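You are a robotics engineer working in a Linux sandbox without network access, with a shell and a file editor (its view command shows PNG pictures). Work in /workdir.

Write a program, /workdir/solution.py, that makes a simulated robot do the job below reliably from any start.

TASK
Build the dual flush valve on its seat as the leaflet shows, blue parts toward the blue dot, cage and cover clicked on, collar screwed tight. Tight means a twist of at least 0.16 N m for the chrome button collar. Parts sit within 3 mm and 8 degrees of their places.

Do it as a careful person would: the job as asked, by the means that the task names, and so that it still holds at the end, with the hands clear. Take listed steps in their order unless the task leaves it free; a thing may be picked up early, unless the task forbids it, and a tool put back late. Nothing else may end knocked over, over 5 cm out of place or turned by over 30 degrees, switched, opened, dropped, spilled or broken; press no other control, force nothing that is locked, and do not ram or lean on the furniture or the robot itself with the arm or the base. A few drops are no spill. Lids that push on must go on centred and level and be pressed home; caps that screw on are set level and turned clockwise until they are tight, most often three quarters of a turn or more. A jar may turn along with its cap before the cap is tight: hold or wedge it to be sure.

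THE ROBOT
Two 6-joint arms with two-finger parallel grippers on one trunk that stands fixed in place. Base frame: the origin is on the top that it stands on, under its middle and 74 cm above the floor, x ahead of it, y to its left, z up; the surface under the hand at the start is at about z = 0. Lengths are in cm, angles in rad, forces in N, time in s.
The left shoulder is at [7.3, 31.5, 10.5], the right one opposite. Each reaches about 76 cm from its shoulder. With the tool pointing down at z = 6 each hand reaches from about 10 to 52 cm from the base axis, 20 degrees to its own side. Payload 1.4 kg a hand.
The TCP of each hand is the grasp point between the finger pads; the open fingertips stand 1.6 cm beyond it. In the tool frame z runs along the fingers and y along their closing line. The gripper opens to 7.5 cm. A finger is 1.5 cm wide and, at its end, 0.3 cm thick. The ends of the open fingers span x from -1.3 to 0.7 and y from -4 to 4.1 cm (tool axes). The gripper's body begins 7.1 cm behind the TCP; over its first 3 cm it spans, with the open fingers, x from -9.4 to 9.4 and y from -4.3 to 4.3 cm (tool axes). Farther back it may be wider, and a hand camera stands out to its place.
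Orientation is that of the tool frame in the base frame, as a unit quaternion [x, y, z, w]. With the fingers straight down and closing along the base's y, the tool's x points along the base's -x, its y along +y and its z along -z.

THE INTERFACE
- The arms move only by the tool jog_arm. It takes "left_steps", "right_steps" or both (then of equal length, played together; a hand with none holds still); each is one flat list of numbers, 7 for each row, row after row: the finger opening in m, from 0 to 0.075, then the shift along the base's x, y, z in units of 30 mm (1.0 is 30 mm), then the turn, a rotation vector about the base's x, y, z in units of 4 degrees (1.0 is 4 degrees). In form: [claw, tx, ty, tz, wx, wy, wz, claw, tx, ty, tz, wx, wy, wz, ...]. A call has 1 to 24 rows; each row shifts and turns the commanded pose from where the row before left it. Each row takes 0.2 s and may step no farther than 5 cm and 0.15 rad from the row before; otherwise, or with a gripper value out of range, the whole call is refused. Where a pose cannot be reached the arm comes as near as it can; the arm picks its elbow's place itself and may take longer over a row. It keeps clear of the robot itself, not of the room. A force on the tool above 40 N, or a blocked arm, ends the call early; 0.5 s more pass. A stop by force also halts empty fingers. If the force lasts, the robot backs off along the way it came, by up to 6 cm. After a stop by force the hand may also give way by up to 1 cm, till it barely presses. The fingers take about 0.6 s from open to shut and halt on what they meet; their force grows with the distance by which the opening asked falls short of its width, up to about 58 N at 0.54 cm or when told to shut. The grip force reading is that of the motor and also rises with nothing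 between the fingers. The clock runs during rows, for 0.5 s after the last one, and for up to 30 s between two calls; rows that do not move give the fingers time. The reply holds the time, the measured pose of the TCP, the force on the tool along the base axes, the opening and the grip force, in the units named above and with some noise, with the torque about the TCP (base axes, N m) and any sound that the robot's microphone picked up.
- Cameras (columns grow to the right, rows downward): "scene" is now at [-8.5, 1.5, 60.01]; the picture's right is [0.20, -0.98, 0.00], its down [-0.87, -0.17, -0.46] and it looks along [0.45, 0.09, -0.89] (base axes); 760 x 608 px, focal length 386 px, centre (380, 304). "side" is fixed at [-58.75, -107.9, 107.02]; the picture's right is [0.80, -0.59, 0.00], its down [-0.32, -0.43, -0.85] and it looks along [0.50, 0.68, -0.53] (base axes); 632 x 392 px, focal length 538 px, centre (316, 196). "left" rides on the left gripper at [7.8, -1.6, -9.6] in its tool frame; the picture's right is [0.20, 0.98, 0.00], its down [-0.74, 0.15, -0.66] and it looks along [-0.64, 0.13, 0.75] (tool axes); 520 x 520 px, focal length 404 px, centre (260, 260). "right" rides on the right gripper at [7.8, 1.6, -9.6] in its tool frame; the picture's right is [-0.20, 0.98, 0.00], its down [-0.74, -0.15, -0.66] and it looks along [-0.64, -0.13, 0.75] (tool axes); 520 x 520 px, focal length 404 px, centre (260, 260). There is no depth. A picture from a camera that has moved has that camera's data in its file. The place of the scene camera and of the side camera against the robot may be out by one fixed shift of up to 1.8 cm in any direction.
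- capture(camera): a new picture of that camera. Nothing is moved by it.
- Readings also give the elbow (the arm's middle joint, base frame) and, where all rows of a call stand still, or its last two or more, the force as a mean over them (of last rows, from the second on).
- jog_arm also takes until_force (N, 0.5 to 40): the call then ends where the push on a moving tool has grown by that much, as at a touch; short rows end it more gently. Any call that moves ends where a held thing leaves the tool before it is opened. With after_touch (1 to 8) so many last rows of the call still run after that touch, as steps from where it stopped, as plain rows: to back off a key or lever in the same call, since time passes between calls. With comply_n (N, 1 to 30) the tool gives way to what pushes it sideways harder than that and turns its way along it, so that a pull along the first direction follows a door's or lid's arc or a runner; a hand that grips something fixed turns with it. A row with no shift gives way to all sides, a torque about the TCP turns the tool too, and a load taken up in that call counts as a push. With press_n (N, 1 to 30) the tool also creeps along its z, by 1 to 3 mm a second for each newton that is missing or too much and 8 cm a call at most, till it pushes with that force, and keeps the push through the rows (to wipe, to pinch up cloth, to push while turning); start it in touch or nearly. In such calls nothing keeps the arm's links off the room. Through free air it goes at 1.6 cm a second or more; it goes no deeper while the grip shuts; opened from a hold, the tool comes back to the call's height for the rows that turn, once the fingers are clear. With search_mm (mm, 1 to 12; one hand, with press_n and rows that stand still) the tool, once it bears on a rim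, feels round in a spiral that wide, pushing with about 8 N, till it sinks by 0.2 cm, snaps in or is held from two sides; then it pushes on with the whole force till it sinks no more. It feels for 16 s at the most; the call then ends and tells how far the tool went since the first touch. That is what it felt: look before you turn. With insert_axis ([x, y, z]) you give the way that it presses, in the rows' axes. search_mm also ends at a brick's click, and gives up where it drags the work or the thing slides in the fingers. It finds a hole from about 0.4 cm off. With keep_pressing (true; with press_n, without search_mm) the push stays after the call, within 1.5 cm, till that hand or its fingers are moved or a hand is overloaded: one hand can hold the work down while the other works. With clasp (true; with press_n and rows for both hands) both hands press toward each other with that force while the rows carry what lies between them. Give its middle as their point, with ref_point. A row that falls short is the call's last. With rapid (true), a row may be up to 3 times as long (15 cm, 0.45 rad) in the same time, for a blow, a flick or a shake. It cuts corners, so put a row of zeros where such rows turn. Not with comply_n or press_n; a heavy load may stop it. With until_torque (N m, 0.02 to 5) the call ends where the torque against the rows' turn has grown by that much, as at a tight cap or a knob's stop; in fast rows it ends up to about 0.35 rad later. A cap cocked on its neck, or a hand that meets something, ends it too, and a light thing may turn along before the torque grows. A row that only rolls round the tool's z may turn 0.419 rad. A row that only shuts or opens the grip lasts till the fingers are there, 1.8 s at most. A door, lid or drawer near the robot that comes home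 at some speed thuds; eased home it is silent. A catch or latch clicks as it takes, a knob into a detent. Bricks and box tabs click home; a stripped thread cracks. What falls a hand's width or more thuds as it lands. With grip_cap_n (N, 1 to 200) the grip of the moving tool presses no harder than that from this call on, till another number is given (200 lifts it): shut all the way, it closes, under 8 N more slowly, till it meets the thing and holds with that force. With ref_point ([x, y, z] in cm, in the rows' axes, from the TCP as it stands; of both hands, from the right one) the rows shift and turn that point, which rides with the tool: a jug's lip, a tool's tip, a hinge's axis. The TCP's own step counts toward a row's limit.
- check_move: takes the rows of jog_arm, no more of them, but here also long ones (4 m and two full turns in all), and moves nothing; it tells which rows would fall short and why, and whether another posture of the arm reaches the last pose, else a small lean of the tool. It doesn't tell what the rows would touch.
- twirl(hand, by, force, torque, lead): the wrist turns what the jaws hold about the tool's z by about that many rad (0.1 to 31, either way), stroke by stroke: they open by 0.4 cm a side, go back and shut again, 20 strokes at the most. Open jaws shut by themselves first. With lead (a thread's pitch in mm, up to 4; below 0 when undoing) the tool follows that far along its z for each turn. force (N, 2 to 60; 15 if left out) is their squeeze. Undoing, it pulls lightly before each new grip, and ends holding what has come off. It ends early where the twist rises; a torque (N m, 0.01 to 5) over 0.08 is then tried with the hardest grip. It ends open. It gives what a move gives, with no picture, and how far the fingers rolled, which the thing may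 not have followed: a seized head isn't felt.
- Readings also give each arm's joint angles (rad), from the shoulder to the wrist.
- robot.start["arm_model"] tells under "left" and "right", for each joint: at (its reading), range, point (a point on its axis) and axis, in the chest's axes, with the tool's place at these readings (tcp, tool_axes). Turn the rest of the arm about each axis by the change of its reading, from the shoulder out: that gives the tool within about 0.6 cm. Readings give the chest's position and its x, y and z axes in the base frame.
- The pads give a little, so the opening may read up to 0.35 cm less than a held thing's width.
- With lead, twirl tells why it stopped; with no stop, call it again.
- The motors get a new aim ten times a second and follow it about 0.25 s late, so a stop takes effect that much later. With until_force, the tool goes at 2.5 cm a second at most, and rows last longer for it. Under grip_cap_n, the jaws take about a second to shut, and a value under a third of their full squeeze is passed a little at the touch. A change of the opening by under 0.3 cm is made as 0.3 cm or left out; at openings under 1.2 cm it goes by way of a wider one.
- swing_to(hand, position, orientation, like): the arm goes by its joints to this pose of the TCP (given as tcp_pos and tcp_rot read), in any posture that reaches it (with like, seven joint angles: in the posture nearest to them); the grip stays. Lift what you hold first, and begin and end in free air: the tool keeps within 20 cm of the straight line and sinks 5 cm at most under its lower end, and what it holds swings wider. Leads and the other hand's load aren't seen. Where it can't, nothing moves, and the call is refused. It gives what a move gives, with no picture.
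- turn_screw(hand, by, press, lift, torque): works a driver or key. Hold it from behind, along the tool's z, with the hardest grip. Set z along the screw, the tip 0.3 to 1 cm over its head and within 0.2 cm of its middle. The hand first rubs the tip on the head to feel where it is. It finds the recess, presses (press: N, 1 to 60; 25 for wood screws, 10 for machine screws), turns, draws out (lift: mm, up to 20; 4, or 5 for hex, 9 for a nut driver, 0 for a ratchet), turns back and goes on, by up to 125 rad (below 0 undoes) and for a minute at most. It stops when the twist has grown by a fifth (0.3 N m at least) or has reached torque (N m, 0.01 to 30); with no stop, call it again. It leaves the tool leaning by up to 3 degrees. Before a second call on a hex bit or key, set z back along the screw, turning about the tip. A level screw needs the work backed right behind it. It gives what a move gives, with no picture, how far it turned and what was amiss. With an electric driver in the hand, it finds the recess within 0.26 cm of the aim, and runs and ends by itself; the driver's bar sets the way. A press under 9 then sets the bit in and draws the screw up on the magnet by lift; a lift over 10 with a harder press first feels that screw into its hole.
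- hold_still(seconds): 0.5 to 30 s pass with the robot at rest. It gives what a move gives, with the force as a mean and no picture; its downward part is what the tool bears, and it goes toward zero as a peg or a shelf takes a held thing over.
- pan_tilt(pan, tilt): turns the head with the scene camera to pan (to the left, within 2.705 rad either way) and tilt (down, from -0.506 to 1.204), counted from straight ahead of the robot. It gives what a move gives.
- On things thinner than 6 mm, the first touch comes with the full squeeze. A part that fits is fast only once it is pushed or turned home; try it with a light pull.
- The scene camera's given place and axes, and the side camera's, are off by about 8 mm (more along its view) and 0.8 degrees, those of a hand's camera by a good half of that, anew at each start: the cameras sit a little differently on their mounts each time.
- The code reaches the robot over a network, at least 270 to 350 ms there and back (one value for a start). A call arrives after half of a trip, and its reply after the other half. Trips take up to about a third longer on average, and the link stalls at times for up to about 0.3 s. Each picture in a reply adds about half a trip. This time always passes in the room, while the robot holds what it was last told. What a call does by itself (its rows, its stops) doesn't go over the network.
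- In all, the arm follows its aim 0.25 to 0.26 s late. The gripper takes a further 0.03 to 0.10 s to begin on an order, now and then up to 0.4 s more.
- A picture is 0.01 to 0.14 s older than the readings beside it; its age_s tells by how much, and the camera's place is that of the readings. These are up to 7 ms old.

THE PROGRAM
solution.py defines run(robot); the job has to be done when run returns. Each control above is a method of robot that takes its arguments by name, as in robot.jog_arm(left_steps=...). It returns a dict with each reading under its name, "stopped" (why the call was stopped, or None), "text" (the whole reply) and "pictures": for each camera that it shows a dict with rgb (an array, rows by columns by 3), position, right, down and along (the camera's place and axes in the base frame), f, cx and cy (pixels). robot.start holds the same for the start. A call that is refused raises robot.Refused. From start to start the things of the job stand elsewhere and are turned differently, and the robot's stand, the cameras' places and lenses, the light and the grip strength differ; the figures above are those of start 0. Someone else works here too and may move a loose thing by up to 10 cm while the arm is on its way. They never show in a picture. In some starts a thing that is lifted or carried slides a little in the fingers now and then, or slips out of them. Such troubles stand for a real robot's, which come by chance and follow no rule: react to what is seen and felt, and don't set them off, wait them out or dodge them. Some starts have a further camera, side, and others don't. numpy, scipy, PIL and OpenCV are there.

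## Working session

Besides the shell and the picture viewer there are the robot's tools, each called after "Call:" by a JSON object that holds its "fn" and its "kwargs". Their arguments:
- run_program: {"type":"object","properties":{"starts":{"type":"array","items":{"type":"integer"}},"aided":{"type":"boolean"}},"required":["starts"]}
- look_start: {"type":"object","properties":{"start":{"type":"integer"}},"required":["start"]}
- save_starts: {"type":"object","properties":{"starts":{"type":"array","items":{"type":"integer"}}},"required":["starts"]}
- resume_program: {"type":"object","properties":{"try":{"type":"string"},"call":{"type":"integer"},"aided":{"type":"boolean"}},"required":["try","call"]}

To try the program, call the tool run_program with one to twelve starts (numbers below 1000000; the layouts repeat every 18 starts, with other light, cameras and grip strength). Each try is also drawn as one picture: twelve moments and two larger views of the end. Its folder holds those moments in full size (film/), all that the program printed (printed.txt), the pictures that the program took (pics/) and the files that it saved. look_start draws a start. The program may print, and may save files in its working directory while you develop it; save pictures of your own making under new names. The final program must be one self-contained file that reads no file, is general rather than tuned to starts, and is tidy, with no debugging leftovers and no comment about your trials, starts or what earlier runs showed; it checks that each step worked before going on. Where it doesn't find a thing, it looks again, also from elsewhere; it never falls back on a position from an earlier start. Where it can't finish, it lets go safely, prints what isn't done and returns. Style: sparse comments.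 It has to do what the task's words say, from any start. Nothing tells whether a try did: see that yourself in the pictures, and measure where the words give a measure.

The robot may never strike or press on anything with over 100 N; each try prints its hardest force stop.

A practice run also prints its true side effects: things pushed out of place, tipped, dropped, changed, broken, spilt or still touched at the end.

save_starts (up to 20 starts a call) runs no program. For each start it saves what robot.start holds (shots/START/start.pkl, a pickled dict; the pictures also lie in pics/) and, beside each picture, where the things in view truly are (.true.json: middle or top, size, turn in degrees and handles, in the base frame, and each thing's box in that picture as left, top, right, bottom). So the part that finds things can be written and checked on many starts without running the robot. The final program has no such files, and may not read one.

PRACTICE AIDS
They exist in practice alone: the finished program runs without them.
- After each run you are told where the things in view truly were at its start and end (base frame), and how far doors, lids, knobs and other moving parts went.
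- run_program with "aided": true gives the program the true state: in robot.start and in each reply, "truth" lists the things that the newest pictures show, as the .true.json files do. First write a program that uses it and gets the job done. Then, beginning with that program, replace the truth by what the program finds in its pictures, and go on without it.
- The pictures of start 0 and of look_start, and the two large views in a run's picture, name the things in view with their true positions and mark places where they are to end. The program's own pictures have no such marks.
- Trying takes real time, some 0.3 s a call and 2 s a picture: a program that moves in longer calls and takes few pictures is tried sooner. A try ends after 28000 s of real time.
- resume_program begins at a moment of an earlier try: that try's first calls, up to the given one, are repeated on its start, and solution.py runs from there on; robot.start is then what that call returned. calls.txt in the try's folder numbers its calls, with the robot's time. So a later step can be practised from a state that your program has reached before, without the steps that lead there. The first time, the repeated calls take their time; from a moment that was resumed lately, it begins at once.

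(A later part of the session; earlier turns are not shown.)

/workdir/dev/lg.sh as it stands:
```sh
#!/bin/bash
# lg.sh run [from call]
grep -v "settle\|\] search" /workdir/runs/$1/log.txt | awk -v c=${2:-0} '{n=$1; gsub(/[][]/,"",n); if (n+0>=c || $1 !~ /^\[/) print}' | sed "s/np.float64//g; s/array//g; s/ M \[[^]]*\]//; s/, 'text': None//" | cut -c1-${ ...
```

```bash
cd /workdir && cat src/i_look.py
```

```text
# ---------------------------------------------------------------- looking

IN_HAND = spread((0.4, 0.15, 0.4), (1.5, 6, 1.5))
SLIPS = [pose(ry(swivel * DEG), (x, 0, z + 1)) @ shift(z=-1) for z in (0, 0.8, 1.6, -0.8) for x in (0, 0.7, -0.7) for swivel in (0, 15, -15)]

LEANS = [pose(rot(np.array([x, y, 0]) * DEG)) for x, y in ((0, 0), (18, 0), (-18, 0), (0, 14), (0, -14))]


class Lookout(World):
    """Finds things with the head's camera and measures them with the hands' cameras."""

    def __init__(self, robot):
        self.leaflet = Thing("leaflet", leaflet_shape(), WHITE, 1)
        self.seat = Thing("seat", seat_shape(), WOOD, 1)
        self.stand = Thing("rod stand", stand_shape(), WOOD, 2)
        self.parts = valve_parts(self.seat)
        self.rods = [part for part in self.parts if part.name.endswith("rod")]
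        self.loose = [self.stand, Thing("nest", nest_shape(), WOOD, 4)] + self.parts
        super().__init__(robot, [self.leaflet, self.seat] + self.loose)
        self.head_error, self.sights = None, []

    def built(self, *but):
        return [self.seat] + [part for part in self.parts if part.fitted and not part.twin and part not in but]

    def head_view(self, pan):
        self.robot.pan_tilt(pan=float(pan), tilt=1.03)
        view = View(self.robot.capture(camera="scene")["pictures"]["scene"])
        view.balls = np.vstack([POST[:-5]] + [np.vstack([robot_balls(a, a.q), base_balls(a.side)]) for a in self.arms])
        view.balls[:, 3] += 0.8
        if self.head_error is not None:
            given, bodies = view.T, self.standing()
            tie = Tie(view, spread(1.2, 0.8))
            view.T = nudge(given, self.head_error)
            turn_view(view, self.seat, bodies, 18)
            share, amount = fit([(view, self.seat)], bodies, [view], [tie], (4, 3, 2))[0][0].support()
            if share > 0.4 and amount > 30:
                self.head_error = gap(given, view.T)
            view.T = nudge(given, self.head_error)
        return view

    def hand_view(self, arm):
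        view, other = arm.picture(), self.other(arm)
        view.balls = np.vstack([robot_balls(other, other.q)[:-16], POST, base_balls(-1), base_balls(1)])
        view.screens.append((other.fingers().shape, inv(view.T) @ other.T))
        return view

    def viewpoints(self, arm, point, distances, tilts, above=80):
        """Joint angles and camera poses that show point above the fingers, with room to spare."""
        radial = np.arctan2(point[1] + 30 * arm.side, point[0] - 6)
        d, heading, tilt = (g.ravel() for g in np.meshgrid(distances, np.arange(-105, 106, 15) * DEG, np.array(tilts) * DEG))
        T = tool_pose((0, 0, 0), radial + heading, tilt)
        in_tool = move(arm.mount, np.outer(d, unit([0, -above, 404])))
        T[:, :3, 3] = point - (T[:, :3, :3] @ in_tool[..., None])[..., 0]
        q = inverse(arm.side, T)
        k = np.flatnonzero((margin(q) > 0.15) & (T[:, 2, 3] > 10.5))
        k = k[self.room(arm, q[k], 7.5) > 1.5] if len(k) else k
        return q[k], T[k] @ arm.mount

    def close_view(self, spot):
        """A hand's picture of a spot on the table, or None if neither hand gets there."""
        for arm in self.arms[::1 if spot[1] > 0 else -1]:
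            q, _ = self.viewpoints(arm, spot, (26, 32), (-20, -10, 0, 10, 20))
            for goal in q[np.argsort(np.abs(q[:, 4:] - (PI / 2, 0)).sum(1))[:2]]:
                with suppress(Trouble):
                    self.go(arm, goal)
                    return self.hand_view(arm)
        return None

    def views_around(self, near):
        """Ever more thorough looks over the table: from the head with the arms out of the way, and from the hands."""
        ahead = np.arctan2(near[1], near[0] + 14)
        behind_arms = sorted([(13, 49, 0), (13, -49, 0)], key=lambda p: norm(p - near))
        anywhere = sorted([(x, y, 0) for x in (10, 27, 44) for y in range(-60, 61, 20)], key=lambda p: norm(p - near))
        for heading, pans, spots in ((100, (ahead, ahead + 0.6, ahead - 0.6), [near * [1, 1, 0]] + behind_arms),
                                     (140, (0.6, -0.6), []), (20, (0.9, -0.9), anywhere)):
            for arm in self.arms:
                self.park(arm, heading)
            for pan in pans:
                yield self.head_view(pan)
            yield from filter(None, (self.close_view(np.array(spot, float)) for spot in spots))

    def candidates(self, view, thing, bodies, near=None):
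        found = find(view, thing, bodies, near)
        if thing in self.rods and self.stand.T is not None:
            found = [(score, T) for score, T in found if T[2, 2] < 0.5 or not self.at_stand(T)]
            for T in self.stand.T @ shift([-2.1, 2.1], 0, 0.6):
                give = spread((0.1, 0.1, 0.03), (2, 2, 1))
                found.append(track([view], thing.shape, T, bodies, give, 3) if view.arm else streak(view, thing, T))
        return sorted(found, key=lambda m: -m[0])

    def at_stand(self, T):
        return self.stand.T is not None and (np.abs(move(inv(self.stand.T), T[:3, 3])[:2]) < (4.2, 2.2)).all()

    def search(self, things, near, looks=40, sure=0.55, patience=6):
        """Looks for things whose places are not known; a poor match will do only after patience many looks."""
        found, scores = [], {}
        for count, view in enumerate(self.views_around(near), 1):
            for thing in things:
                if scores.get(thing, 0) < sure:
                    bodies = [t for t in self.standing(thing) if scores.get(t, 1) > 0.42]
                    found += [(score, thing, T) for score, T in self.candidates(view, thing, bodies)
                              if score > 0.25 and self.may_lie(thing, move(T, thing.shape.middle), things)]
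                    scores = self.assign(things, found)
            worst = min(scores.get(thing, 0) for thing in things)
            note("search", low={t.name: round(float(scores.get(t, 0)), 2) for t in things if scores.get(t, 0) < sure})
            if worst > (sure if count < 3 else 0.42 if count < patience else 0.3) or count >= looks:
                break

    def may_lie(self, thing, spot, sought):
        """Whether spot is on this table, is taken neither by an arm's foot nor by another part, and has not been tried in vain."""
        others = [part for part in self.standing(*sought) if part in self.parts and not part.fitted]
        return (sum(norm(spot - p) < max(2, 0.7 * thing.shape.radius) for p in thing.not_at) < 2
                and (thing is self.seat or abs(spot[1] - self.seat.T[1, 3]) < 62)
                and (abs(spot[0] - 6) > 4.5 or abs(abs(spot[1]) - 30) > 11)
                and all(norm(spot - part.middle()) > 0.5 * (part.shape.radius + thing.shape.radius) for part in others))

    def assign(self, things, found):
        """Gives each thing its best place that no better match has taken."""
        scores = {}
        for thing in things:
            thing.T = None
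        for score, thing, T in sorted(found, key=lambda m: -m[0]):
            middle = move(T, thing.shape.middle)
            rivals = [t for t in scores if not (self.stand in (t, thing) and {t, thing} & set(self.rods))]
            if thing.T is None and all(norm(middle - t.middle()) > 0.5 * (t.shape.radius + thing.shape.radius) for t in rivals):
                thing.T, thing.doubt, scores[thing] = T, 0.5, score
        return scores

    def survey(self):
        view = View(self.robot.start["pictures"]["scene"])
        self.leaflet.T, self.leaflet.doubt = find_leaflet(view, self.leaflet, [])[1], 1.5
        ahead = self.leaflet.T[:3, 3] - [28, 0, 0]
        self.search([self.seat], ahead, sure=0.45)
        if self.seat.T is None:
            raise Trouble("the seat was not found")
        self.calibrate()
        self.seat.doubt, self.head_error = 0.0, np.zeros(6)
        for arm in self.arms:
            self.park(arm)
        score, T = find_leaflet(self.head_view(np.arctan2(ahead[1], 70)), self.leaflet, [self.seat])
        if score > 0.4:
            self.leaflet.T, self.leaflet.doubt = T, 0.7
        self.search(self.loose, self.seat.T[:3, 3], looks=10)
        self.robot.pan_tilt(pan=float(np.arctan2(self.seat.T[1, 3], self.seat.T[0, 3] + 14)), tilt=1.03)
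        return True

    def calibrate(self):
        """Finds where the hands' cameras sit, the joints' zero errors and the seat's place, from pictures of the seat."""
        shots, mounts = [], {}
        for arm in self.arms:
            arm.jaws(7.5)
            q, _ = self.viewpoints(arm, self.seat.T[:3, 3] + UP, (23, 28, 34), (-10, 0, 10, 20, 30))
            chosen = [q[np.abs(q - np.median(q, 0)).sum(1).argmin()]]
            for _ in range(4):
                chosen.append(q[np.linalg.norm((q[:, None] - chosen) * [2, 1.5, 1.5, 1, 1.5, 0.7], axis=2).min(1).argmax()])
            views = []
            for goal in sorted(chosen, key=lambda c: c[0]):
                self.go(arm, goal)
                views.append(self.hand_view(arm))
            mounts[arm] = mount_from_fingers(views, arm.fingers().shape, arm.given_mount)
            shots += views
            self.park(arm)

        def model(x):
            for arm, own in zip(self.arms, x[3:].reshape(2, -1) * doubts):
                arm.zero_error, arm.mount = own[:6] + 1.7 * (1 - GEARING), pose(rot(own[6:9])) @ mounts[arm]
                foot = shift(6, -30 * arm.side)
                arm.footing = foot @ pose(rot([*own[9:11], 0]), own[11:]) @ inv(foot)
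            self.seat.T = pose(rz(x[2]), (x[0], x[1], 0))
            for view in shots:
                view.T = view.arm.true_pose(view.joints) @ view.arm.mount

        def misfit(x):
            model(x)
            misses = [gap(self.seat.T, view.T @ seen) / spread(0.08, 0.2) for view, seen in sightings]
            return np.concatenate(misses + [x[3:]])

        doubts = np.r_[0.025, 0.02, 0.025, 0.04, 0.03, 0.06, 0.007, 0.007, 0.007, 0.015, 0.015, 0.4, 0.4, 0.3]
        x = np.r_[self.seat.T[:2, 3], yaw_of(self.seat.T), 0 * doubts, 0 * doubts]
        for rough in (True, False):
            model(x)
            sightings = []
            for view in shots:
                view.screens[0] = (view.screens[0][0], inv(view.arm.mount))
                guesses = [self.seat.T] + [T for _, T in find(view, self.seat, [], self.seat.T[:3, 3])[:rough]]
                best = 0.4, None
                for T in guesses:
                    body = Body(self.seat.shape, T)
                    shift_body(view, body, [body], 40 if rough else 12)
                    edges, _ = fit([(view, body)], [body], [body], [Tie(body, spread(2, 4))], (14, 10, 6, 4, 2.5)[2 - 2 * rough:])
                    best = max(best, (edges[0].support()[0], body.T), key=lambda b: b[0])
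                if best[1] is not None:
                    sightings.append((view, inv(view.T) @ best[1]))
            if any(sum(view.arm is arm for view, _ in sightings) < 2 for arm in self.arms):
                raise Trouble("the hands' cameras did not make out the seat")
            x = least_squares(misfit, x, loss="soft_l1", f_scale=2.0, x_scale=np.r_[1, 1, 0.02, np.ones(len(x) - 3)]).x
        model(x)
        for arm in self.arms:
            arm.target = arm.q
            if np.median([norm(gap(self.seat.T, view.T @ seen)[:3]) for view, seen in sightings if view.arm is arm]) > 0.3:
                raise Trouble(f"the {arm.name} hand's pictures of the seat do not agree")
        note("calibrated", doubts=doubts, x=x, misfit=misfit(x), shots=shots, sightings=sightings)

    def inspect(self, view, part):
        """Measures a loose part in a hand's picture; it loses its place if it is not to be seen."""
        near = part.middle()
        if self.at_stand(part.T):
            score, T = track([view], self.stand.shape, self.stand.T, self.standing(self.stand), spread((1, 1, 0.4), (1, 1, 4)), 30)
            if score > 0.3:
                for thing in self.standing(self.stand):
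                    if self.at_stand(thing.T):
                        thing.T, thing.doubt = T @ inv(self.stand.T) @ thing.T, 0.1
                self.stand.T, self.stand.doubt = T, 0.05
        bodies = self.standing(part)
        found = self.candidates(view, part, bodies, near)
        if not found or found[0][0] < 0.55:
            rolls = (0, -12, 12, -24, 24) if part.turns and abs(part.T[2, 2]) < 0.5 else (0,)
            for T in [part.T] + [T for score, T in found[:1] if score > 0.15 and len(rolls) > 1]:
                found += [track([view], part.shape, T @ pose(rz(roll * DEG)), bodies, spread((0.6, 0.6, 0.4), 4), 25) for roll in rolls]
        score, T = max(found, key=lambda m: m[0])
        note("inspect", part=part, score=score, T=T, view=view, bodies=bodies)
        expected = part.misses_by(T, part.spun_like(part.T, T)) < 0.8
        if score < (0.16 if part in self.rods and self.at_stand(T) else 0.21 if expected else 0.33):
            part.miss()
            raise Trouble(f"the {part.name} is not where it was seen")
        part.T, part.doubt = part.spun_like(T, part.T), 0.1

    def watch(self, worker, point, sweep, unlike=()):
        """Brings the other arm's camera to look at point from the side, clear of the worker's joint angles sweep."""
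        arm = self.other(worker)
        q, cameras = self.viewpoints(arm, point, (22, 25, 28, 32, 37), (5, 15, 25, 35), above=50)
        taken = robot_balls(worker, sweep).reshape(-1, 4)
        sights = unit(point - cameras[:, :3, 3])
        own = unit(point - (worker.T @ worker.mount)[:3, 3])
        cost = (3 * (sights @ own) ** 2 + 4 * (sights[:, 2] + 0.45) ** 2 + 0.3 * np.abs(q - arm.target).max(1)
                + np.linalg.norm(point - cameras[:, :3, 3], axis=1) / 12)
        cost += sum(1.5 * np.exp(10 * (sights @ sight - 1)) for sight in unlike)
        for k in np.argsort(cost)[:120]:
            line = beads(cameras[k, :3, 3], point - 3 * sights[k], 1.0, 12)
            if ball_gaps(robot_balls(arm, q[k], 7.5), taken) > 4.5 and ball_gaps(line, robot_balls(worker, worker.q)[:-16]) > 0.5:
                way = self.route(arm, q[k])
                if way is not None:
                    arm.swing(way)
                    return [arm]
        if ball_gaps(robot_balls(arm, arm.q), taken) < 4.5:
            self.park(arm)
        return []

    def surround(self, point):
        """Brings both hands' cameras to look at point, from other sides than before; gives the arms that got there."""
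        for arm in self.arms:
            self.park(arm)
            arm.jaws(7.5)
        arms = [arm for worker in self.arms for arm in self.watch(worker, point, worker.q[None], self.sights[-6:])]
        if not arms:
            raise Trouble("no hand gets a view of the valve")
        self.sights += [unit(point - (arm.T @ arm.mount)[:3, 3]) for arm in arms]
        return arms

    def valve_views(self, arms, part):
        """New pictures, with the cameras' poses fitted to what is built of the valve."""
        views = [self.hand_view(arm) for arm in arms]
        built, bodies = self.built(part), self.standing(part) + [part] * (part.T is not None)
        ties = [Tie(view, spread(0.3, 0.4)) for view in views]
        for view, tie in zip(views, ties):
            given, found = view.T, []
            for landmark in [None, part.base, self.seat, built[-1]]:
                view.T = given
                if landmark:
                    believed, seen = outline_shift(view, landmark, bodies, 35)
                    view.T = pose(p=(believed - seen) * norm(landmark.middle() - given[:3, 3])) @ given
                found.append((support_of(fit([(view, thing) for thing in built], bodies, [view], [tie], (8, 4))[0]), view.T))
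                if found[-1][0] > 0.4:
                    break
            view.T = max(found, key=lambda m: m[0] + 0.08 * (m is found[0]))[1]
            note("valve view", scores=[round(m[0], 2) for m in found], moved=gap(given, view.T))
        return views, ties, built, bodies

    def fit_held(self, arm, views, slips=SLIPS):
        """Finds how the arm holds its part, which may have slid or swivelled in the fingers."""
        part, tool, found = arm.held, views[0].T @ inv(arm.mount), []
        for slip in slips:
            grip = slip @ arm.grip
            score, T = track(views, part.shape, tool @ grip, self.standing(), IN_HAND, 16, inv(grip))
            surprise = norm(gap(arm.grip @ shift(*part.shape.middle), inv(tool) @ T @ shift(*part.shape.middle)) / spread(0.6, 10))
            found.append((score * (1 - 0.1 * min(surprise, 1.5)), T))
            if found[0][0] > min(0.95 * arm.match, 0.62):
                break
        score, part.T = max(found, key=lambda m: m[0])
        note("slips", part=part, first=found[0][0], best=score, moved=gap(arm.grip, inv(tool) @ part.T))
        if score < 0.17:
            raise Trouble(f"the {part.name} is not to be seen in the fingers")
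        arm.grip, arm.match = inv(tool) @ part.T, score

    def sight_held(self, arm, watchers, slips=SLIPS):
        """Measures the held part against the valve; gives the shift from the valve's frame to the frame the arm moves in."""
        part = arm.held
        part.T = arm.T @ arm.grip
        views, ties, built, bodies = self.valve_views([arm] + watchers, part)
        self.fit_held(arm, views, slips)
        ties.append(Tie(part, IN_HAND, base=views[0], handle=inv(arm.grip)))
        edges, _ = fit([(view, thing) for view in views for thing in built + [part]], bodies, views + [part], ties, (5, 3, 2))
        tool = views[0].T @ inv(arm.mount)
        note("held", part=part, edges=edges, views=views, moved=gap(arm.grip, inv(tool) @ part.T), local=gap(tool, arm.T))
        arm.grip = inv(tool) @ part.T
        return arm.T @ inv(tool)

    def sight_placed(self, arms, part):
        """Measures where a part that was let go sits on the valve; gives how well it shows there, and the frames' shift."""
        views, ties, built, bodies = self.valve_views(arms, part)
        home, found = part.spun_like(part.home(), part.T), []
        for T in [part.T] + [home @ shift(z=height) @ lean for height in np.arange(0, part.entry + 0.7, 0.6) for lean in LEANS]:
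            part.T = T
            edges, _ = fit([(view, part) for view in views], bodies, [part], [Tie(part, spread(0.3, 6))], (12, 8, 5, 3)[not found:])
            found.append((support_of(edges), part.T))
            if found[0][0] > 0.45:
                break
        part.T = max(found, key=lambda m: m[0] + 0.04 * (m is found[0]))[1]
        ties.append(Tie(part, spread(0.3, 3)))
        edges, _ = fit([(view, thing) for view in views for thing in built + [part]], bodies, views + [part], ties, (4, 3, 2))
        note("placed", part=part, edges=edges, views=views, found=found)
        return support_of([e for e in edges if e.body is part]), arms[0].T @ arms[0].mount @ inv(views[0].T)

    def sight_stray(self, arms, part):
        """Looks for a part anywhere on or beside the valve; gives its likeliest pose, after its score."""
        starts = [part.home() @ shift(z=height) for height in np.arange(0, part.clear + 0.7, 0.8)] + [part.T] * (part.T is not None)
        views, _, _, _ = self.valve_views(arms, part)
        bodies, found = self.standing(part), []
        for T in starts + stray_poses(views, part, bodies, self.seat.T[:3, 3]):
            body = Body(part.shape, T)
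            tie = Tie(body, spread(0.7, 12), handle=shift(*part.shape.middle))
            edges, _ = fit([(view, body) for view in views], bodies + [body], [body], [tie], (14, 9, 5, 3, 2))
            in_sight = sum(colour_support(view, body, bodies)[1] for view in views)
            borne = self.gaps(np.c_[move(body.T, part.shape.points), np.full(len(part.shape.points), 0.5)], [part]) < 0
            if borne and self.may_lie(part, body.middle(), [part]):
                found.append((score_of(edges, bodies) * min(in_sight / 0.4, 1), body.T))
        note("stray", part=part, found=found, views=views, bodies=bodies)
        return max(found, key=lambda m: m[0], default=(0.0, None))
```

```bash
cd /workdir && for s in 14 17; do echo "=== $s"; grep -n "TROUBLE\|=====" runs/049_start$s/log.txt | cut -c1-160 | tail -22; done; echo; grep -n "TROUBLE\|=====" runs/049_start16/log.txt | cut -c1-160 | tail -16;  grep -n "TROUBLE\|=====" runs/049_start15/log.txt | cut -c1-160 | tail -26
```

```text
=== 14
7:[43] ===== washer 86s
26:[70] ===== lift tube 118s
32:[79] TROUBLE the lift tube was let go for practice
51:[112] ===== cage 170s
57:[122] TROUBLE the left arm stopped short (the cage slipped out)
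66:[143] TROUBLE the cage was let go for practice
119:[230] ===== blue float 325s
141:[258] ===== green float 357s
166:[293] ===== cover 426s
172:[305] TROUBLE the cover was let go for practice
207:[362] ===== blue push rod 519s
230:[395] ===== green push rod 556s
238:[416] TROUBLE the green push rod was let go for practice
242:[425] TROUBLE no grasp brings the green push rod to its place
246:[432] TROUBLE no grasp brings the green push rod to its place
276:[507] TROUBLE the green push rod was not found
286:[532] TROUBLE no grasp brings the green push rod to its place
292:[543] TROUBLE no grasp brings the green push rod to its place
322:[618] TROUBLE the green push rod was not found
330:[639] TROUBLE no grasp brings the green push rod to its place
=== 17
9:[47] ===== washer 84s
26:[69] TROUBLE the left arm stopped short (the washer slipped out)
29:[84] ===== lift tube 126s
35:[94] TROUBLE the lift tube was let go for practice
66:[149] ===== cage 209s
79:[183] TROUBLE the cage was let go for practice
131:[271] ===== blue float 345s
150:[301] ===== green float 387s
175:[336] ===== cover 432s
182:[352] TROUBLE the left arm stopped short (the cover slipped out)
220:[413] ===== blue push rod 549s
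247:[449] ===== green push rod 593s
253:[461] TROUBLE the green push rod was let go for practice
272:[505] TROUBLE the right arm cannot reach that far
282:[534] TROUBLE no grasp brings the green push rod to its place
287:[545] TROUBLE no grasp brings the green push rod to its place
304:[587] TROUBLE no grasp brings the green push rod to its place
314:[610] TROUBLE no grasp brings the green push rod to its place
324:[633] TROUBLE no grasp brings the green push rod to its place
341:[675] TROUBLE no grasp brings the green push rod to its place

188:[351] TROUBLE the cover was let go for practice
220:[407] ===== blue push rod 521s
240:[436] ===== green push rod 559s
246:[448] TROUBLE the green push rod was let go for practice
287:[533] ===== collar 670s
293:[546] TROUBLE the collar was let go for practice
383:[698] ===== blue button 1004s
409:[746] ===== green button 1069s
423:[777] TROUBLE the green button was let go for practice
445:[800] TROUBLE the green button does not stay in one place
466:[818] TROUBLE the green button does not stay in one place
487:[836] TROUBLE the green button does not stay in one place
508:[854] TROUBLE the green button does not stay in one place
529:[872] TROUBLE the green button does not stay in one place
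550:[890] TROUBLE the green button does not stay in one place
571:[908] TROUBLE the green button does not stay in one place
6:[43] ===== washer 84s
30:[82] ===== lift tube 125s
37:[98] TROUBLE the lift tube was let go for practice
44:[114] TROUBLE the jaws did not close on the lift tube
56:[137] TROUBLE the lift tube is not where it was seen
66:[153] TROUBLE the lift tube is not where it was seen
99:[196] ===== cage 275s
111:[224] TROUBLE the cage was let go for practice
118:[243] TROUBLE the cage was not found
152:[334] TROUBLE the cage was not found
186:[424] TROUBLE the cage was not found
220:[514] TROUBLE the cage was not found
254:[604] TROUBLE the cage was not found
288:[694] TROUBLE the cage was not found
322:[784] TROUBLE the cage was not found
```

```bash
cd /workdir && cat src/c_parts.py; cat dev/t35.py
```

```text
def ring(material, inner, outer, height, bevel=0.0, mouth=0.0):
    """A ring with bevelled outer corners and a bevelled bore."""
    profile = [(inner + mouth, 0), (outer - bevel, 0), (outer, bevel), (outer, height - bevel), (outer - bevel, height),
               (inner + mouth, height), (inner, height - mouth), (inner, mouth), (inner + mouth, 0)]
    return Shape().turned(material, [p for p, before in zip(profile, [None] + profile) if p != before])


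def seat_shape():
    s = Shape().box(WOOD, -8.2, 8.2, -5.2, 5.2, 0, 1.2).turned(WHITE, [(3.9, 1.2), (3.9, 2.4), (0, 2.4)])
    s.turned(WHITE, [(2.95, 2.4), (2.95, 2.65), (2.8, 2.8), (2.6, 2.8), (2.45, 2.65), (2.45, 2.4)])
    s.disc(BLACK, (0, 0), 1.17, 2.4)
    for a in (-1, 1):
        s.box(WHITE, 3 * a, 6.2 * a, -1.28, 1.28, 1.2, 2.398).disc(BLUE if a > 0 else GREEN, (7.2 * a, 0), 0.68, 1.2)
        for b in (-1, 1):
            s.box(WHITE, 4.4 * a, 6 * a, 0.85 * b, 1.28 * b, 2.4, 2.95).disc(STEEL, (7.5 * a, 4.5 * b), 0.33, 1.2)
    return s.done(0.4)


def stand_shape():
    s = Shape().box(WOOD, -4.2, 4.2, -1.8, 1.8, 0, 0.6)
    for a in (-1, 1):
        s.turned(WOOD, [(0.7, 0.6), (0.7, 2), (0.4, 2), (0.4, 0.6)], (2.1 * a, 0))
        for b in (-1, 1):
            s.disc(STEEL, (3.5 * a, 1.1 * b), 0.33, 0.6)
    return s.done(0.25)


def nest_shape():
    s = Shape().box(WOOD, -2.5, 2.5, -2.5, 2.5, 0, 0.6)
    return s.turned(WOOD, [(1.7, 0.6), (1.7, 1.3), (1.1, 1.3), (1.1, 0.6)]).done()


def leaflet_shape():
    foot = [(-9.65, -21, 0), (9.65, -21, 0), (9.65, 21, 0), (-9.65, 21, 0)]
    return Shape().block(WHITE, foot, [(5.5, -21, 26.4), (5.8, -21, 26.4), (5.8, 21, 26.4), (5.5, 21, 26.4)]).done(1)


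def tube_shape():
    return Shape().turned(GREY, [(0.78, 0), (1, 0), (1, 0.7), (2.1, 0.7), (2.1, 1), (2, 1.1), (1.09, 1.1), (1.09, 7.7),
                                 (0.99, 7.8), (0.78, 7.8), (0.78, 0)]).done()


def cage_shape():
    s = ring(WHITE, 3.02, 3.5, 0.9).turned(WHITE, [(2.58, 3.4), (2.8, 3.4), (2.8, 8.8), (2.58, 8.8), (2.58, 3.4)])
    for a in (-1, 1):
        s.box(WHITE, 3.3 * a, 6 * a, -0.78, 0.78, 0.002, 0.898)
        s.turned(BLUE if a > 0 else GREEN, [(0.7, 0.9), (0.7, 2.96), (0.3, 2.96), (0.3, 10.3), (0.2, 10.4), (0, 10.4)],
                 (5 * a, 0))
    for k in range(4):
        ends = [[(r0, -0.5, z), (r1, -0.5, z), (r1, 0.5, z), (r0, 0.5, z)] for r0, r1, z in ((3.05, 3.47, 0.8), (2.48, 2.9, 3.7))]
        s.block(WHITE, *(np.array(ends) @ rz(PI / 4 + k * PI / 2).T))
    return s.done(0.35)


def cover_shape():
    s = Shape().turned(GREY, [(0, 0), (2.8, 0), (2.8, 0.8), (2.7, 0.9), (2.4, 0.9), (2.4, 2.15), (2.25, 2.3), (2.08, 2.3),
                              (2.08, 0.8), (0, 0.8)])
    for a in (-1, 1):
        s.turned(GREY, [(0.64, 0.8), (0.64, 2.4), (0.45, 2.4), (0.33, 2.28), (0.33, 0.8)], (a, 0))
        s.box(GREY, 2.6 * a, 4.55 * a, -0.6, 0.6, 0.002, 0.818)
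        s.turned(GREY, [(0.32, 0), (0.8, 0), (0.8, 0.82), (0.32, 0.82), (0.32, 0)], (5 * a, 0))
    return s.done(0.25)


def collar_shape():
    return Shape().turned(CHROME, [(2.5, 0), (2.85, 0), (2.85, 1.5), (2.8, 1.5), (2.8, 3.25), (2.65, 3.4), (2.25, 3.4),
                                   (2.13, 3.28), (2.13, 1.4), (2.5, 1.4), (2.5, 0)]).done()


def rod_shape(colour):
    return Shape().turned(colour, [(0, 0), (0.22, 0), (0.29, 0.08), (0.29, 3.72), (0.22, 3.8), (0, 3.8)]).done(0.2)


def button_shape(colour):
    a = np.linspace(-1, 1, 13) * np.arccos(0.08 / 2.045)
    s = Shape().prism(WHITE, 2.045 * np.c_[np.cos(a), np.sin(a)], 1.2, 2.2).disc(colour, (1.03, 0), 0.58, 2.2)
    half = [(1.96, 0.56), (1.68, 1.17), (1, 1.78), (0.08, 1.6)]
    s.prism(WHITE, [(x, -y) for x, y in half[::-1]] + [(2.04, 0)] + half, 0, 1.2)
    return s.turned(GREY, [(0, -0.004), (0.4, -0.004)], (1, 0)).done(0.25)


@lru_cache(maxsize=None)
def jaws_shape(width):
    """Both fingers, in tool axes."""
    levels = [(1.6, -0.3, 0.28), (1.2, -0.8, 0.38), (-1.02, -2.96, 0.76), (-3.33, -4.95, 1.71), (-5.12, -8.15, 2.45)]
    s = Shape()
    for side in (-1, 1):
        sections = [[(x, side * (y + width / 2), z) for x, y in ((0.72, lean), (far, lean), (far, back), (0.72, back))]
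                    for z, far, back in levels for lean in [0.053 * (1.6 - z) - 0.04]]
        for a, b in zip(sections, sections[1:]):
            s.block(FINGER, a, b)
    return s.done(0.25)


class Thing(Body):
    """Something on the table; T is where it is believed to be, give or take doubt, or None.

    turns: how many turns about its axis look alike (0: all). lies: how else than upright it may rest.
    """

    def __init__(self, name, shape, colour, turns, lies=()):
        super().__init__(shape, None)
        self.name, self.colour, self.turns, self.doubt = name, colour, turns, 0.0
        self.rests = []
        for R in (np.eye(3), *lies):
            middle = R @ shape.middle
            self.rests.append(pose(R, (-middle[0], -middle[1], -(shape.points @ R[2]).min())))
        self.odds, self.not_at = [1.0] + [0.7] * len(lies), []
        self.spins = pose(rz(np.arange(turns or 24) * 2 * PI / (turns or 24)))
        self.flip = None

    def alike(self):
        """The turns that leave it looking the same."""
        return self.spins if self.flip is None else np.concatenate([self.spins, self.flip @ self.spins])

    def spun_like(self, T, like):
        """T turned, as far as that leaves the thing looking the same, to be nearest to like."""
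        if self.flip is not None and T[:3, 2] @ like[:3, 2] < 0:
            T = T @ self.flip
        M = T[:3, :3].T @ like[:3, :3]
        angle = np.arctan2(M[1, 0] - M[0, 1], M[0, 0] + M[1, 1])
        return T @ pose(rz(angle - (wrap(angle, 2 * PI / self.turns) if self.turns else 0)))

    def at_rest(self, T):
        """The pose in which it comes to rest if it is let go at T."""
        poses = T @ self.alike()
        _, i, k = min((norm(P[2, :3] - R[2, :3]), i, k) for i, P in enumerate(poses) for k, R in enumerate(self.rests))
        M = poses[i, :3, :3] @ self.rests[k][:3, :3].T
        yaw = np.arctan2(M[1, 0] - M[0, 1], M[0, 0] + M[1, 1])
        return pose(rz(yaw), move(T, self.shape.middle) * [1, 1, 0]) @ self.rests[k]


class Part(Thing):
    """A part of the valve.

    It belongs at goal in the frame of base. It is clear of the valve from clear above there, and its close fit begins
    at entry. The jaws take it where it is this far across (None: all of it), at one of the heights holds and with the
    force squeeze; rims are more widths and heights to take it by when it has fallen. It has clicked on by the time that
    it is pressed with push.
    """

    def __init__(self, name, shape, colour, turns, lies, base, goal, entry, across, holds, squeeze, clear=0.0, push=0.0):
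        super().__init__(name, shape, colour, turns, lies)
        self.base, self.goal, self.entry, self.clear, self.push = base, goal, entry, max(entry, clear), push
        self.across, self.holds, self.squeeze, self.rims = across, holds, squeeze, []
        self.fitted, self.searches, self.failed, self.last_seen, self.twin = False, 0, [], None, None
        self.firm = bool(push) or name == "collar"

    def widths(self, G):
        """How wide the part is between the jaws, for tool poses G in its frame."""
        if self.across:
            return np.full(G.shape[:-2], self.across)
        return np.ptp(G[..., :3, 1] @ self.shape.points.T, axis=-1).round(1)

    def pinch(self, heading):
        """Where level jaws that close across heading meet the part: the middle, and how far the two places are staggered."""
        if self.across:
            return 0.0, 0.0, 0.0
        points = self.shape.points[self.shape.points[:, 2] >= 0] @ rz(heading)
        low, high = (points[s * points[:, 1] > (s * points[:, 1]).max() - 0.02].mean(0) for s in (-1, 1))
        return *(rz(heading) @ (low + high) / 2)[:2], abs(high[0] - low[0])

    def lose(self, near, fell=False):
        """Forgets where the part is; after a fall it may lie any way up."""
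        self.T, self.last_seen, self.fitted = None, near, False
        if fell:
            self.odds, self.not_at = [1.0] * len(self.rests), []

    def miss(self):
        """Notes that the part is not to be had where it was thought to be."""
        self.not_at.append(self.middle())
        self.lose(self.middle())

    def beside(self):
        """Whether it has to go in beside its twin."""
        return bool(self.twin and self.twin.fitted)

    def home(self):
        return self.base.T @ self.goal

    def over_home(self, T):
        """Whether at T it is on its way into its place."""
        return norm(move(inv(self.home()), T[:3, 3])[:2]) < 2

    def off_home(self):
        """How far it is from its place, where 1 is as far as will do."""
        slack = 1.15 if self.beside() else 2 if self.twin else 1
        middle = shift(*self.shape.middle)
        off = gap(self.spun_like(self.home(), self.T) @ middle, self.T @ middle)
        note("result", part=self, off=off)
        return max(norm(off[:2]) / (0.28 * slack), abs(off[2]) / 0.22, norm(off[3:]) / (7 * DEG * slack))

    def accept(self):
        """Counts it as fitted."""
        self.T, self.doubt, self.fitted = self.home() if self.twin else self.spun_like(self.T, self.home()), 0.0, True

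    def misses_by(self, T, goal):
        """About how far sideways the part's rim at T is from where it is at goal, after sinking."""
        d = gap(T, goal)
        return norm(np.r_[d[:2], 2.5 * d[3:5], 0.7 * self.shape.radius * d[5] * (self.turns > 0)])


def valve_parts(seat):
    """The parts in the leaflet's order; the seat's x axis points to the blue dot."""
    side, over = [rx(PI / 2)], [rx(PI)]
    washer = Part("washer", ring(RED, 1.1, 2.4, 1.0, 0.1, 0.1).done(), RED, 0, [], seat, shift(z=2.4), 0.55, 4.8, [0.85], 8)
    tube = Part("lift tube", tube_shape(), GREY, 0, [rx(98.5 * DEG)], washer, shift(z=0.3), 0.7, 2.18, [6.6, 4.0], 20)
    cage = Part("cage", cage_shape(), WHITE, 1, [rx(-95 * DEG), rx(95 * DEG)], seat, shift(z=2.4), 0.55, 5.6, [7.8, 6.8, 5.4, 4.5],
                45, clear=8.1, push=38)
    cage.odds = [0.95, 1.0, 0.9]
    floats = [Part(f"{name} float", ring(colour, 0.34, r, h, 0.2, 0.15).done(0.25), colour, 0, side, cage, shift(x, 0, 2.96),
                   7.44, 2 * r, [h - 0.9, h / 2], 15) for name, colour, r, h, x in (("blue", BLUE, 1.8, 4.2, 5), ("green", GREEN, 1.5, 2.6, -5))]
    cover = Part("cover", cover_shape(), GREY, 2, over + [rx(107 * DEG)], cage, shift(z=8.8), 1.6, 4.8, [1.7], 45, push=38)
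    colours = (("blue", BLUE, 0), ("green", GREEN, PI))
    rods = [Part(f"{name} push rod", rod_shape(colour), colour, 0, side, cover, pose(rz(yaw)) @ shift(1, 0, 0.87), 1.55, 0.58,
                 [3.3, 1.9], 15) for name, colour, yaw in colours]
    collar = Part("collar", collar_shape(), CHROME, 0, side + over, cover, shift(z=0.9), 1.4, 5.6, [2.4], 25, clear=3.8)
    buttons = [Part(f"{name} button", button_shape(colour), WHITE, 1, over + [ry(PI / 2), ry(-PI / 2)], cover,
                    pose(rz(yaw), (0, 0, 3.47)), 1.2, None, [1.9], 20, clear=2.2) for name, colour, yaw in colours]
    for button, twin in (buttons, buttons[::-1]):
        button.twin, button.rims = twin, [(None, 0.5)]
    tube.rims, cover.rims, collar.rims = [(2.18, 2.6)], [(5.6, 0.4)], [(5.7, 0.75)]
    for part in (washer, *floats, *rods):
        part.flip = pose(rx(PI), 2 * part.shape.middle)
    return [washer, tube, cage, *floats, cover, *rods, collar, *buttons]
exec(open('replay.py').read())
def note(*a,**k): pass
for run,c0 in (('047_start6',103),('047_start2',705),('047_start2',73),('047_start1',659)):
    keys,L=looks_of(run,['plan'])
    key=[k for k in keys if k[0]>=c0][0]
    job,(part,)=at_look(run,key,L)
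    G,own,usable=grasps(part)
    print(run,key,part.name,part.middle(),round(lean_of(part.T)/DEG),len(G))
    for arm in job.arms:
        c,sp=job.table_costs(arm,part,part.T[None],G,True); c2,_=job.table_costs(arm,part,part.T[None],G,False)
        print('  ',arm.name,'exact',np.isfinite(c).sum(),'rough',np.isfinite(c2).sum(), [(round(np.arctan2(-g[2,0],-g[2,2])/DEG),g[2,3].round(1)) for g in G[np.isfinite(c[0])]][:8])
        T=(part.T@part.alike()[:,None]@G).reshape(-1,4,4); k=(np.abs(T[:,2,1])<0.45)&(T[:,2,2]<-0.43); T=T[k]
        q=inverse(arm.side,T); ok=np.isfinite(strain(q)); print('     level',k.sum(),'reach',ok.sum(), 'room',np.sort(job.room(arm,q[ok],float(opening_for(part.across)),[part]))[::-1][:5] if ok.any() else '')
```

```bash
cd /workdir && dev/lg.sh 049_start14 410 260 | head -24; echo ......; dev/lg.sh 049_start17 455 260 | head -50 | cut -c1-200; echo ......; dev/lg.sh 049_start16 777 260 | head -24; cat dev/replay.py
```

```text
[411]   reach {'crept': ([ 0.03,  0.08, -0.1 ])} [0.7 0.7 1.0mm 0.2 0.2 0.1deg] F [-0.9 -0.4  0.7] w 2.62
[412]   gripped {}  F [-0.7   1.17  0.51] w 0.49
[415] DROP green push rod lean 90 z 9.2
[416] TROUBLE the green push rod was let go for practice
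[425] inspect green push rod score 0.77 edges 0.78 36 moved [-1.4 -1.1 -1.2mm 0.0 -0.0 -0.1deg] z 0.16
[425]    TRUTH ([26.5, -32.1, 0.3], 90, 148.0) seat [33.76 11.02]
[425] TROUBLE no grasp brings the green push rod to its place
[432] inspect green push rod score 0.75 edges 0.75 35 moved [0.6 -2.0 -4.2mm 0.0 -0.0 0.6deg] z -0.14
[432]    TRUTH ([26.5, -32.1, 0.3], 90, 148.0) seat [33.76 11.02]
[432] TROUBLE no grasp brings the green push rod to its place
[507] TROUBLE the green push rod was not found
[518] stray green push rod [('0.02', [33.7, 10.8, 15.5], 5), ('0.02', [33.4, 10.2, 14.0], 1), ('0.02', [33.5, 10.4, 14.9], 1)]
[518]    TRUTH ([26.5, -32.1, 0.3], 90, 148.0) seat [33.76 11.02]
[520] placed blue push rod own 0.74/29 0.74/23 base 0.60/198 0.57/142
[520]   result blue push rod [0.3 -0.3 0.1mm 0.6 0.4 0.0deg]
[532] inspect green push rod score 0.79 edges 0.81 36 moved [-1.6 1.5 -2.9mm 0.0 -0.0 -0.6deg] z -0.01
[532]    TRUTH ([26.5, -32.1, 0.3], 90, 148.0) seat [33.76 11.02]
[532] TROUBLE no grasp brings the green push rod to its place
[543] inspect green push rod score 0.78 edges 0.77 37 moved [-18.7 -14.1 -1.5mm -0.0 0.0 -0.3deg] z 0.13
[543]    TRUTH ([26.5, -32.1, 0.3], 90, 148.0) seat [33.76 11.02]
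[543] TROUBLE no grasp brings the green push rod to its place
[618] TROUBLE the green push rod was not found
[629] stray green push rod [('0.07', [33.7, 9.8, 13.6], 17), ('0.02', [33.7, 9.7, 15.8], 4), ('0.02', [33.8, 9.7, 14.6], 4)]
[629]    TRUTH ([26.5, -32.1, 0.3], 90, 148.0) seat [33.76 11.02]
......
[456]   reach {'crept': ([ 0., -0.,  0.])} [0.2 0.1 1.3mm 0.0 -0.0 -0.3deg] F [0.2 1.9 0.7] w 2.89
[457]   gripped {}  F [0.31 0.32 0.69] w 0.53
[460] DROP green push rod lean 90 z 9.0
[461] TROUBLE the green push rod was let go for practice
[473] inspect green push rod score 0.86 edges 0.93 35 moved [0.5 -3.5 0.8mm -0.0 -0.1 -1.1deg] z 0.35
[473]    TRUTH ([45.4, 3.2, 0.3], 90, -93.0) seat [35.03 21.31]
[473] plan green push rod left cost 1.0+0.6 tilt -80 tcp z 3.63 at [49.02  2.04  0.36] RESCUE []
[475] inspect green push rod score 0.82 edges 0.92 43 moved [1.0 2.2 1.5mm 0.0 0.0 0.6deg] z 0.51
[475]    TRUTH ([45.4, 3.2, 0.3], 90, -93.0) seat [35.03 21.31]
[478]   reach {'crept': ([0., 0., 0.])} [-0.7 2.8 1.2mm 0.3 0.4 0.1deg] F [ 0.3 -0.9  5.1] w 2.01
[483]   reach {'crept': ([-0.23,  0.04, -0.44])} [1.8 0.7 1.5mm -0.5 -0.8 0.3deg] F [ 0.5 -1.8  1. ] w 2.01
[484]   sink {'rows': 3, 'gone': 0.04} [-0.3 -0.1 -0.4mm 0.0 0.0 0.0deg] F [ 2.51 -1.95  3.27] w 2.01
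[485]   gripped {}  F [ 1.92 -1.61  2.8 ] w 0.49
[487] SLIP green push rod 0.41 -> 0.43 [2.4 0.6 1.5mm -0.2 5.1 -1.1deg]
[491] inspect green push rod score 0.70 edges 0.87 35 moved [-4.7 -1.8 0.8mm 1.5 0.3 -3.7deg] z 27.30
[491]    TRUTH ([33.8, -11.3, 26.4], 83, -3.0) seat [35.03 21.31]
[494]   reach {'crept': ([ 0., -0.,  0.])} [0.3 0.3 -1.5mm 0.1 0.7 -0.0deg] F [-0.8  0.2  0.2] w 2.77
[495]   gripped {}  F [-0.12 -0.92  0.56] w 0.49
[505] held green push rod own 0.80/61 0.79/26 base 0.63/202 0.60/162 grip [-0.1 -0.0 0.1mm 0.0 -0.1 -0.0deg] local [0.5 -0.7 1.2mm 0.2 -0.6 -0.1deg]
[505]   hover green push rod [-1.6 2.6 9.2mm 4.0 -2.0 0.0deg]
[505] TROUBLE the right arm cannot reach that far
[512]   sink {'rows': 9, 'gone': 1.35} [2.5 0.6 -13.5mm 0.5 -0.6 -0.0deg] F [-0.52 -0.39  2.73] w 0.49
[512]   set down {} [3.1 0.2 -0.1mm 0.6 -0.3 0.3deg] F [-0.52 -0.39  2.73] w 0.49
[524] placed blue push rod own 0.60/26 base 0.57/194
[524]   result blue push rod [-0.2 0.3 -0.3mm 0.1 0.8 0.0deg]
[524] plan green push rod left cost 0.4+0.2 tilt 20 tcp z 3.99 at [ 32.3  -14.69   0.  ]  []
[529] inspect green push rod score 0.79 edges 0.90 47 moved [6.8 1.8 3.8mm -40.0 80.4 -0.0deg] z 0.38
[529]    TRUTH ([33.3, -12.4, 0.3], 90, 117.0) seat [35.03 21.31]
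[534] inspect green push rod score 0.78 edges 0.91 37 moved [-4.9 4.2 -3.3mm -0.1 0.3 -0.7deg] z 0.05
[534]    TRUTH ([33.3, -12.4, 0.3], 90, 117.0) seat [35.03 21.31]
[534] TROUBLE no grasp brings the green push rod to its place
[545] inspect green push rod score 0.79 edges 0.91 37 moved [-3.8 -1.2 -1.8mm -0.0 0.1 0.4deg] z 0.10
[545]    TRUTH ([33.3, -12.4, 0.3], 90, 117.0) seat [35.03 21.31]
[545] TROUBLE no grasp brings the green push rod to its place
[578] plan green push rod left cost 0.2+0.2 tilt 20 tcp z 3.99 at [ 32.67 -13.96  -0.34]  []
[582] inspect green push rod score 0.76 edges 0.86 47 moved [36.2 12.0 8.2mm 40.3 -80.3 -0.4deg] z 0.46
[582]    TRUTH ([33.3, -12.4, 0.3], 90, 117.0) seat [35.03 21.31]
[587] inspect green push rod score 0.79 edges 0.90 36 moved [-3.1 3.7 -4.2mm -0.2 0.4 -1.0deg] z 0.05
[587]    TRUTH ([33.3, -12.4, 0.3], 90, 117.0) seat [35.03 21.31]
[587] TROUBLE no grasp brings the green push rod to its place
[600] plan green push rod left cost 0.3+0.2 tilt 20 tcp z 3.99 at [ 32.87 -13.89  -0.13]  []
[605] inspect green push rod score 0.83 edges 0.88 45 moved [1.7 -7.3 3.8mm -39.9 80.4 -3.2deg] z 0.25
[605]    TRUTH ([33.3, -12.4, 0.3], 90, 117.0) seat [35.03 21.31]
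[610] inspect green push rod score 0.80 edges 0.90 37 moved [-5.1 5.0 -1.9mm -0.2 0.3 -0.6deg] z 0.06
[610]    TRUTH ([33.3, -12.4, 0.3], 90, 117.0) seat [35.03 21.31]
[610] TROUBLE no grasp brings the green push rod to its place
[623] plan green push rod left cost 0.2+0.2 tilt 20 tcp z 3.99 at [ 32.74 -13.95  -0.16]  []
[628] inspect green push rod score 0.78 edges 0.87 47 moved [2.4 -6.5 5.1mm -39.8 80.2 -3.3deg] z 0.36
[628]    TRUTH ([33.3, -12.4, 0.3], 90, 117.0) seat [35.03 21.31]
[633] inspect green push rod score 0.80 edges 0.89 37 moved [-4.3 5.1 -3.0mm -0.2 0.3 -0.7deg] z 0.05
......
[777] TROUBLE the green button was let go for practice
[786] inspect green button score 0.76 edges 0.79 69 moved [21.9 -4.7 5.2mm 1.1 -0.1 -178.5deg] z 0.44
[786]    TRUTH ([44.9, 37.9, 1.0], 90, 118.0) seat [32.18 -9.01]
[786] plan green button left cost 1.0+2.2 tilt -180 tcp z 1.10 at [45.64 37.01  0.44] RESCUE []
[788] inspect green button score 0.78 edges 0.77 72 moved [-20.6 8.7 0.9mm 0.7 0.6 -179.9deg] z 0.54
[788]    TRUTH ([44.9, 37.9, 1.0], 90, 118.0) seat [32.18 -9.01]
[790] inspect green button score 0.75 edges 0.79 68 moved [20.6 -7.8 -0.4mm 0.7 0.6 -180.0deg] z 0.50
[790]    TRUTH ([44.9, 37.9, 1.0], 90, 118.0) seat [32.18 -9.01]
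[790] plan green button left cost 1.0+2.2 tilt -180 tcp z 1.10 at [45.65 37.1   0.5 ] RESCUE []
[792] inspect green button score 0.76 edges 0.76 69 moved [-20.1 7.1 0.5mm -0.8 -0.6 179.8deg] z 0.55
[792]    TRUTH ([44.9, 37.9, 1.0], 90, 118.0) seat [32.18 -9.01]
[794] inspect green button score 0.76 edges 0.79 69 moved [20.2 -7.8 -0.5mm 0.7 0.6 -179.9deg] z 0.50
[794]    TRUTH ([44.9, 37.9, 1.0], 90, 118.0) seat [32.18 -9.01]
[794] plan green button left cost 1.0+2.2 tilt -180 tcp z 1.10 at [45.66 37.03  0.5 ] RESCUE []
[796] inspect green button score 0.76 edges 0.78 75 moved [-19.8 7.4 0.4mm -0.7 -0.6 179.8deg] z 0.54
[796]    TRUTH ([44.9, 37.9, 1.0], 90, 118.0) seat [32.18 -9.01]
[798] inspect green button score 0.75 edges 0.78 69 moved [19.6 -6.8 -0.3mm 0.7 0.6 -179.9deg] z 0.50
[798]    TRUTH ([44.9, 37.9, 1.0], 90, 118.0) seat [32.18 -9.01]
[798] plan green button left cost 1.0+2.2 tilt -180 tcp z 1.10 at [45.65 37.09  0.5 ] RESCUE []
[800] inspect green button score 0.77 edges 0.77 72 moved [-19.5 6.8 0.8mm -0.8 -0.6 179.9deg] z 0.59
[800]    TRUTH ([44.9, 37.9, 1.0], 90, 118.0) seat [32.18 -9.01]
[800] TROUBLE the green button does not stay in one place
[804] inspect green button score 0.75 edges 0.78 69 moved [19.4 -6.4 -0.9mm 0.8 0.7 -179.7deg] z 0.50
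[804]    TRUTH ([44.9, 37.9, 1.0], 90, 118.0) seat [32.18 -9.01]
"""Offline: restore a job state and serve stored pictures."""
exec(open('/workdir/dev/lib.py').read())
from PIL import Image
def load_pic(path):
    d=json.load(open(path[:-4]+'.json')); d['rgb']=np.array(Image.open(path).convert('RGB')); return d
class Fake:
    class Refused(Exception): pass
    def __init__(s,run): s.run=run; s.start=pickle.load(open(f'/workdir/runs/{run}/start.pkl','rb')); s.queue=[]
    def capture(s,camera):
        f=s.queue.pop(0); assert camera in f,(f,camera); return {'pictures':{camera:load_pic(f)},'text':''}
def restored(run,call=None):
    st=pickle.load(open(f'/workdir/runs/{run}/states.pkl','rb')); s=pickle.loads(st[call or max(st)])
    r=Fake(run); job=Job(r); names={t.name:t for t in job.things}
    for t in job.things: vars(t).update(s['things'][t.name])
    for a,d in zip(job.arms,s['arms']): vars(a).update(d); a.held=names.get(d['held'])
    job.head_error=s['head_error']; return job,r
def pic_of(run,call):
    caps=[int(l.split()[0]) for l in open(f'/workdir/runs/{run}/calls.txt') if 'capture' in l]
    fs=sorted((f for f in glob.glob(f'/workdir/runs/{run}/pics/*.png') if not os.path.basename(f).startswith('000_')),key=lambda f:int(os.path.basename(f).split('_')[0]))
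    return fs[len(fs)-len(caps)+caps.index(call)]
def looks_of(run,kind=None):
    L=pickle.load(open(f'/workdir/runs/{run}/looks.pkl','rb')); return [(c,k) for c,k in sorted(L) if kind is None or k in kind],L
_jobs={}
def at_look(run,key,L):
    s,args=pickle.loads(L[key])
    if run not in _jobs: r=Fake(run); _jobs[run]=Job(r),r
    job,r=_jobs[run]; names={t.name:t for t in job.things}|{a.name:a for a in job.arms}
    for t in job.things: vars(t).update(s['things'][t.name])
    for a,d in zip(job.arms,s['arms']): vars(a).update(d); a.held=names.get(d['held'])
    job.head_error=s['head_error']
    args=[[names[y] for y in x] if isinstance(x,list) else names.get(x,x) if isinstance(x,str) else x for x in args]
    r.queue=[]
    for c in (key[0]+1,key[0]+2):
        try: r.queue.append(pic_of(run,c))
        except ValueError: break
    return job,args
```

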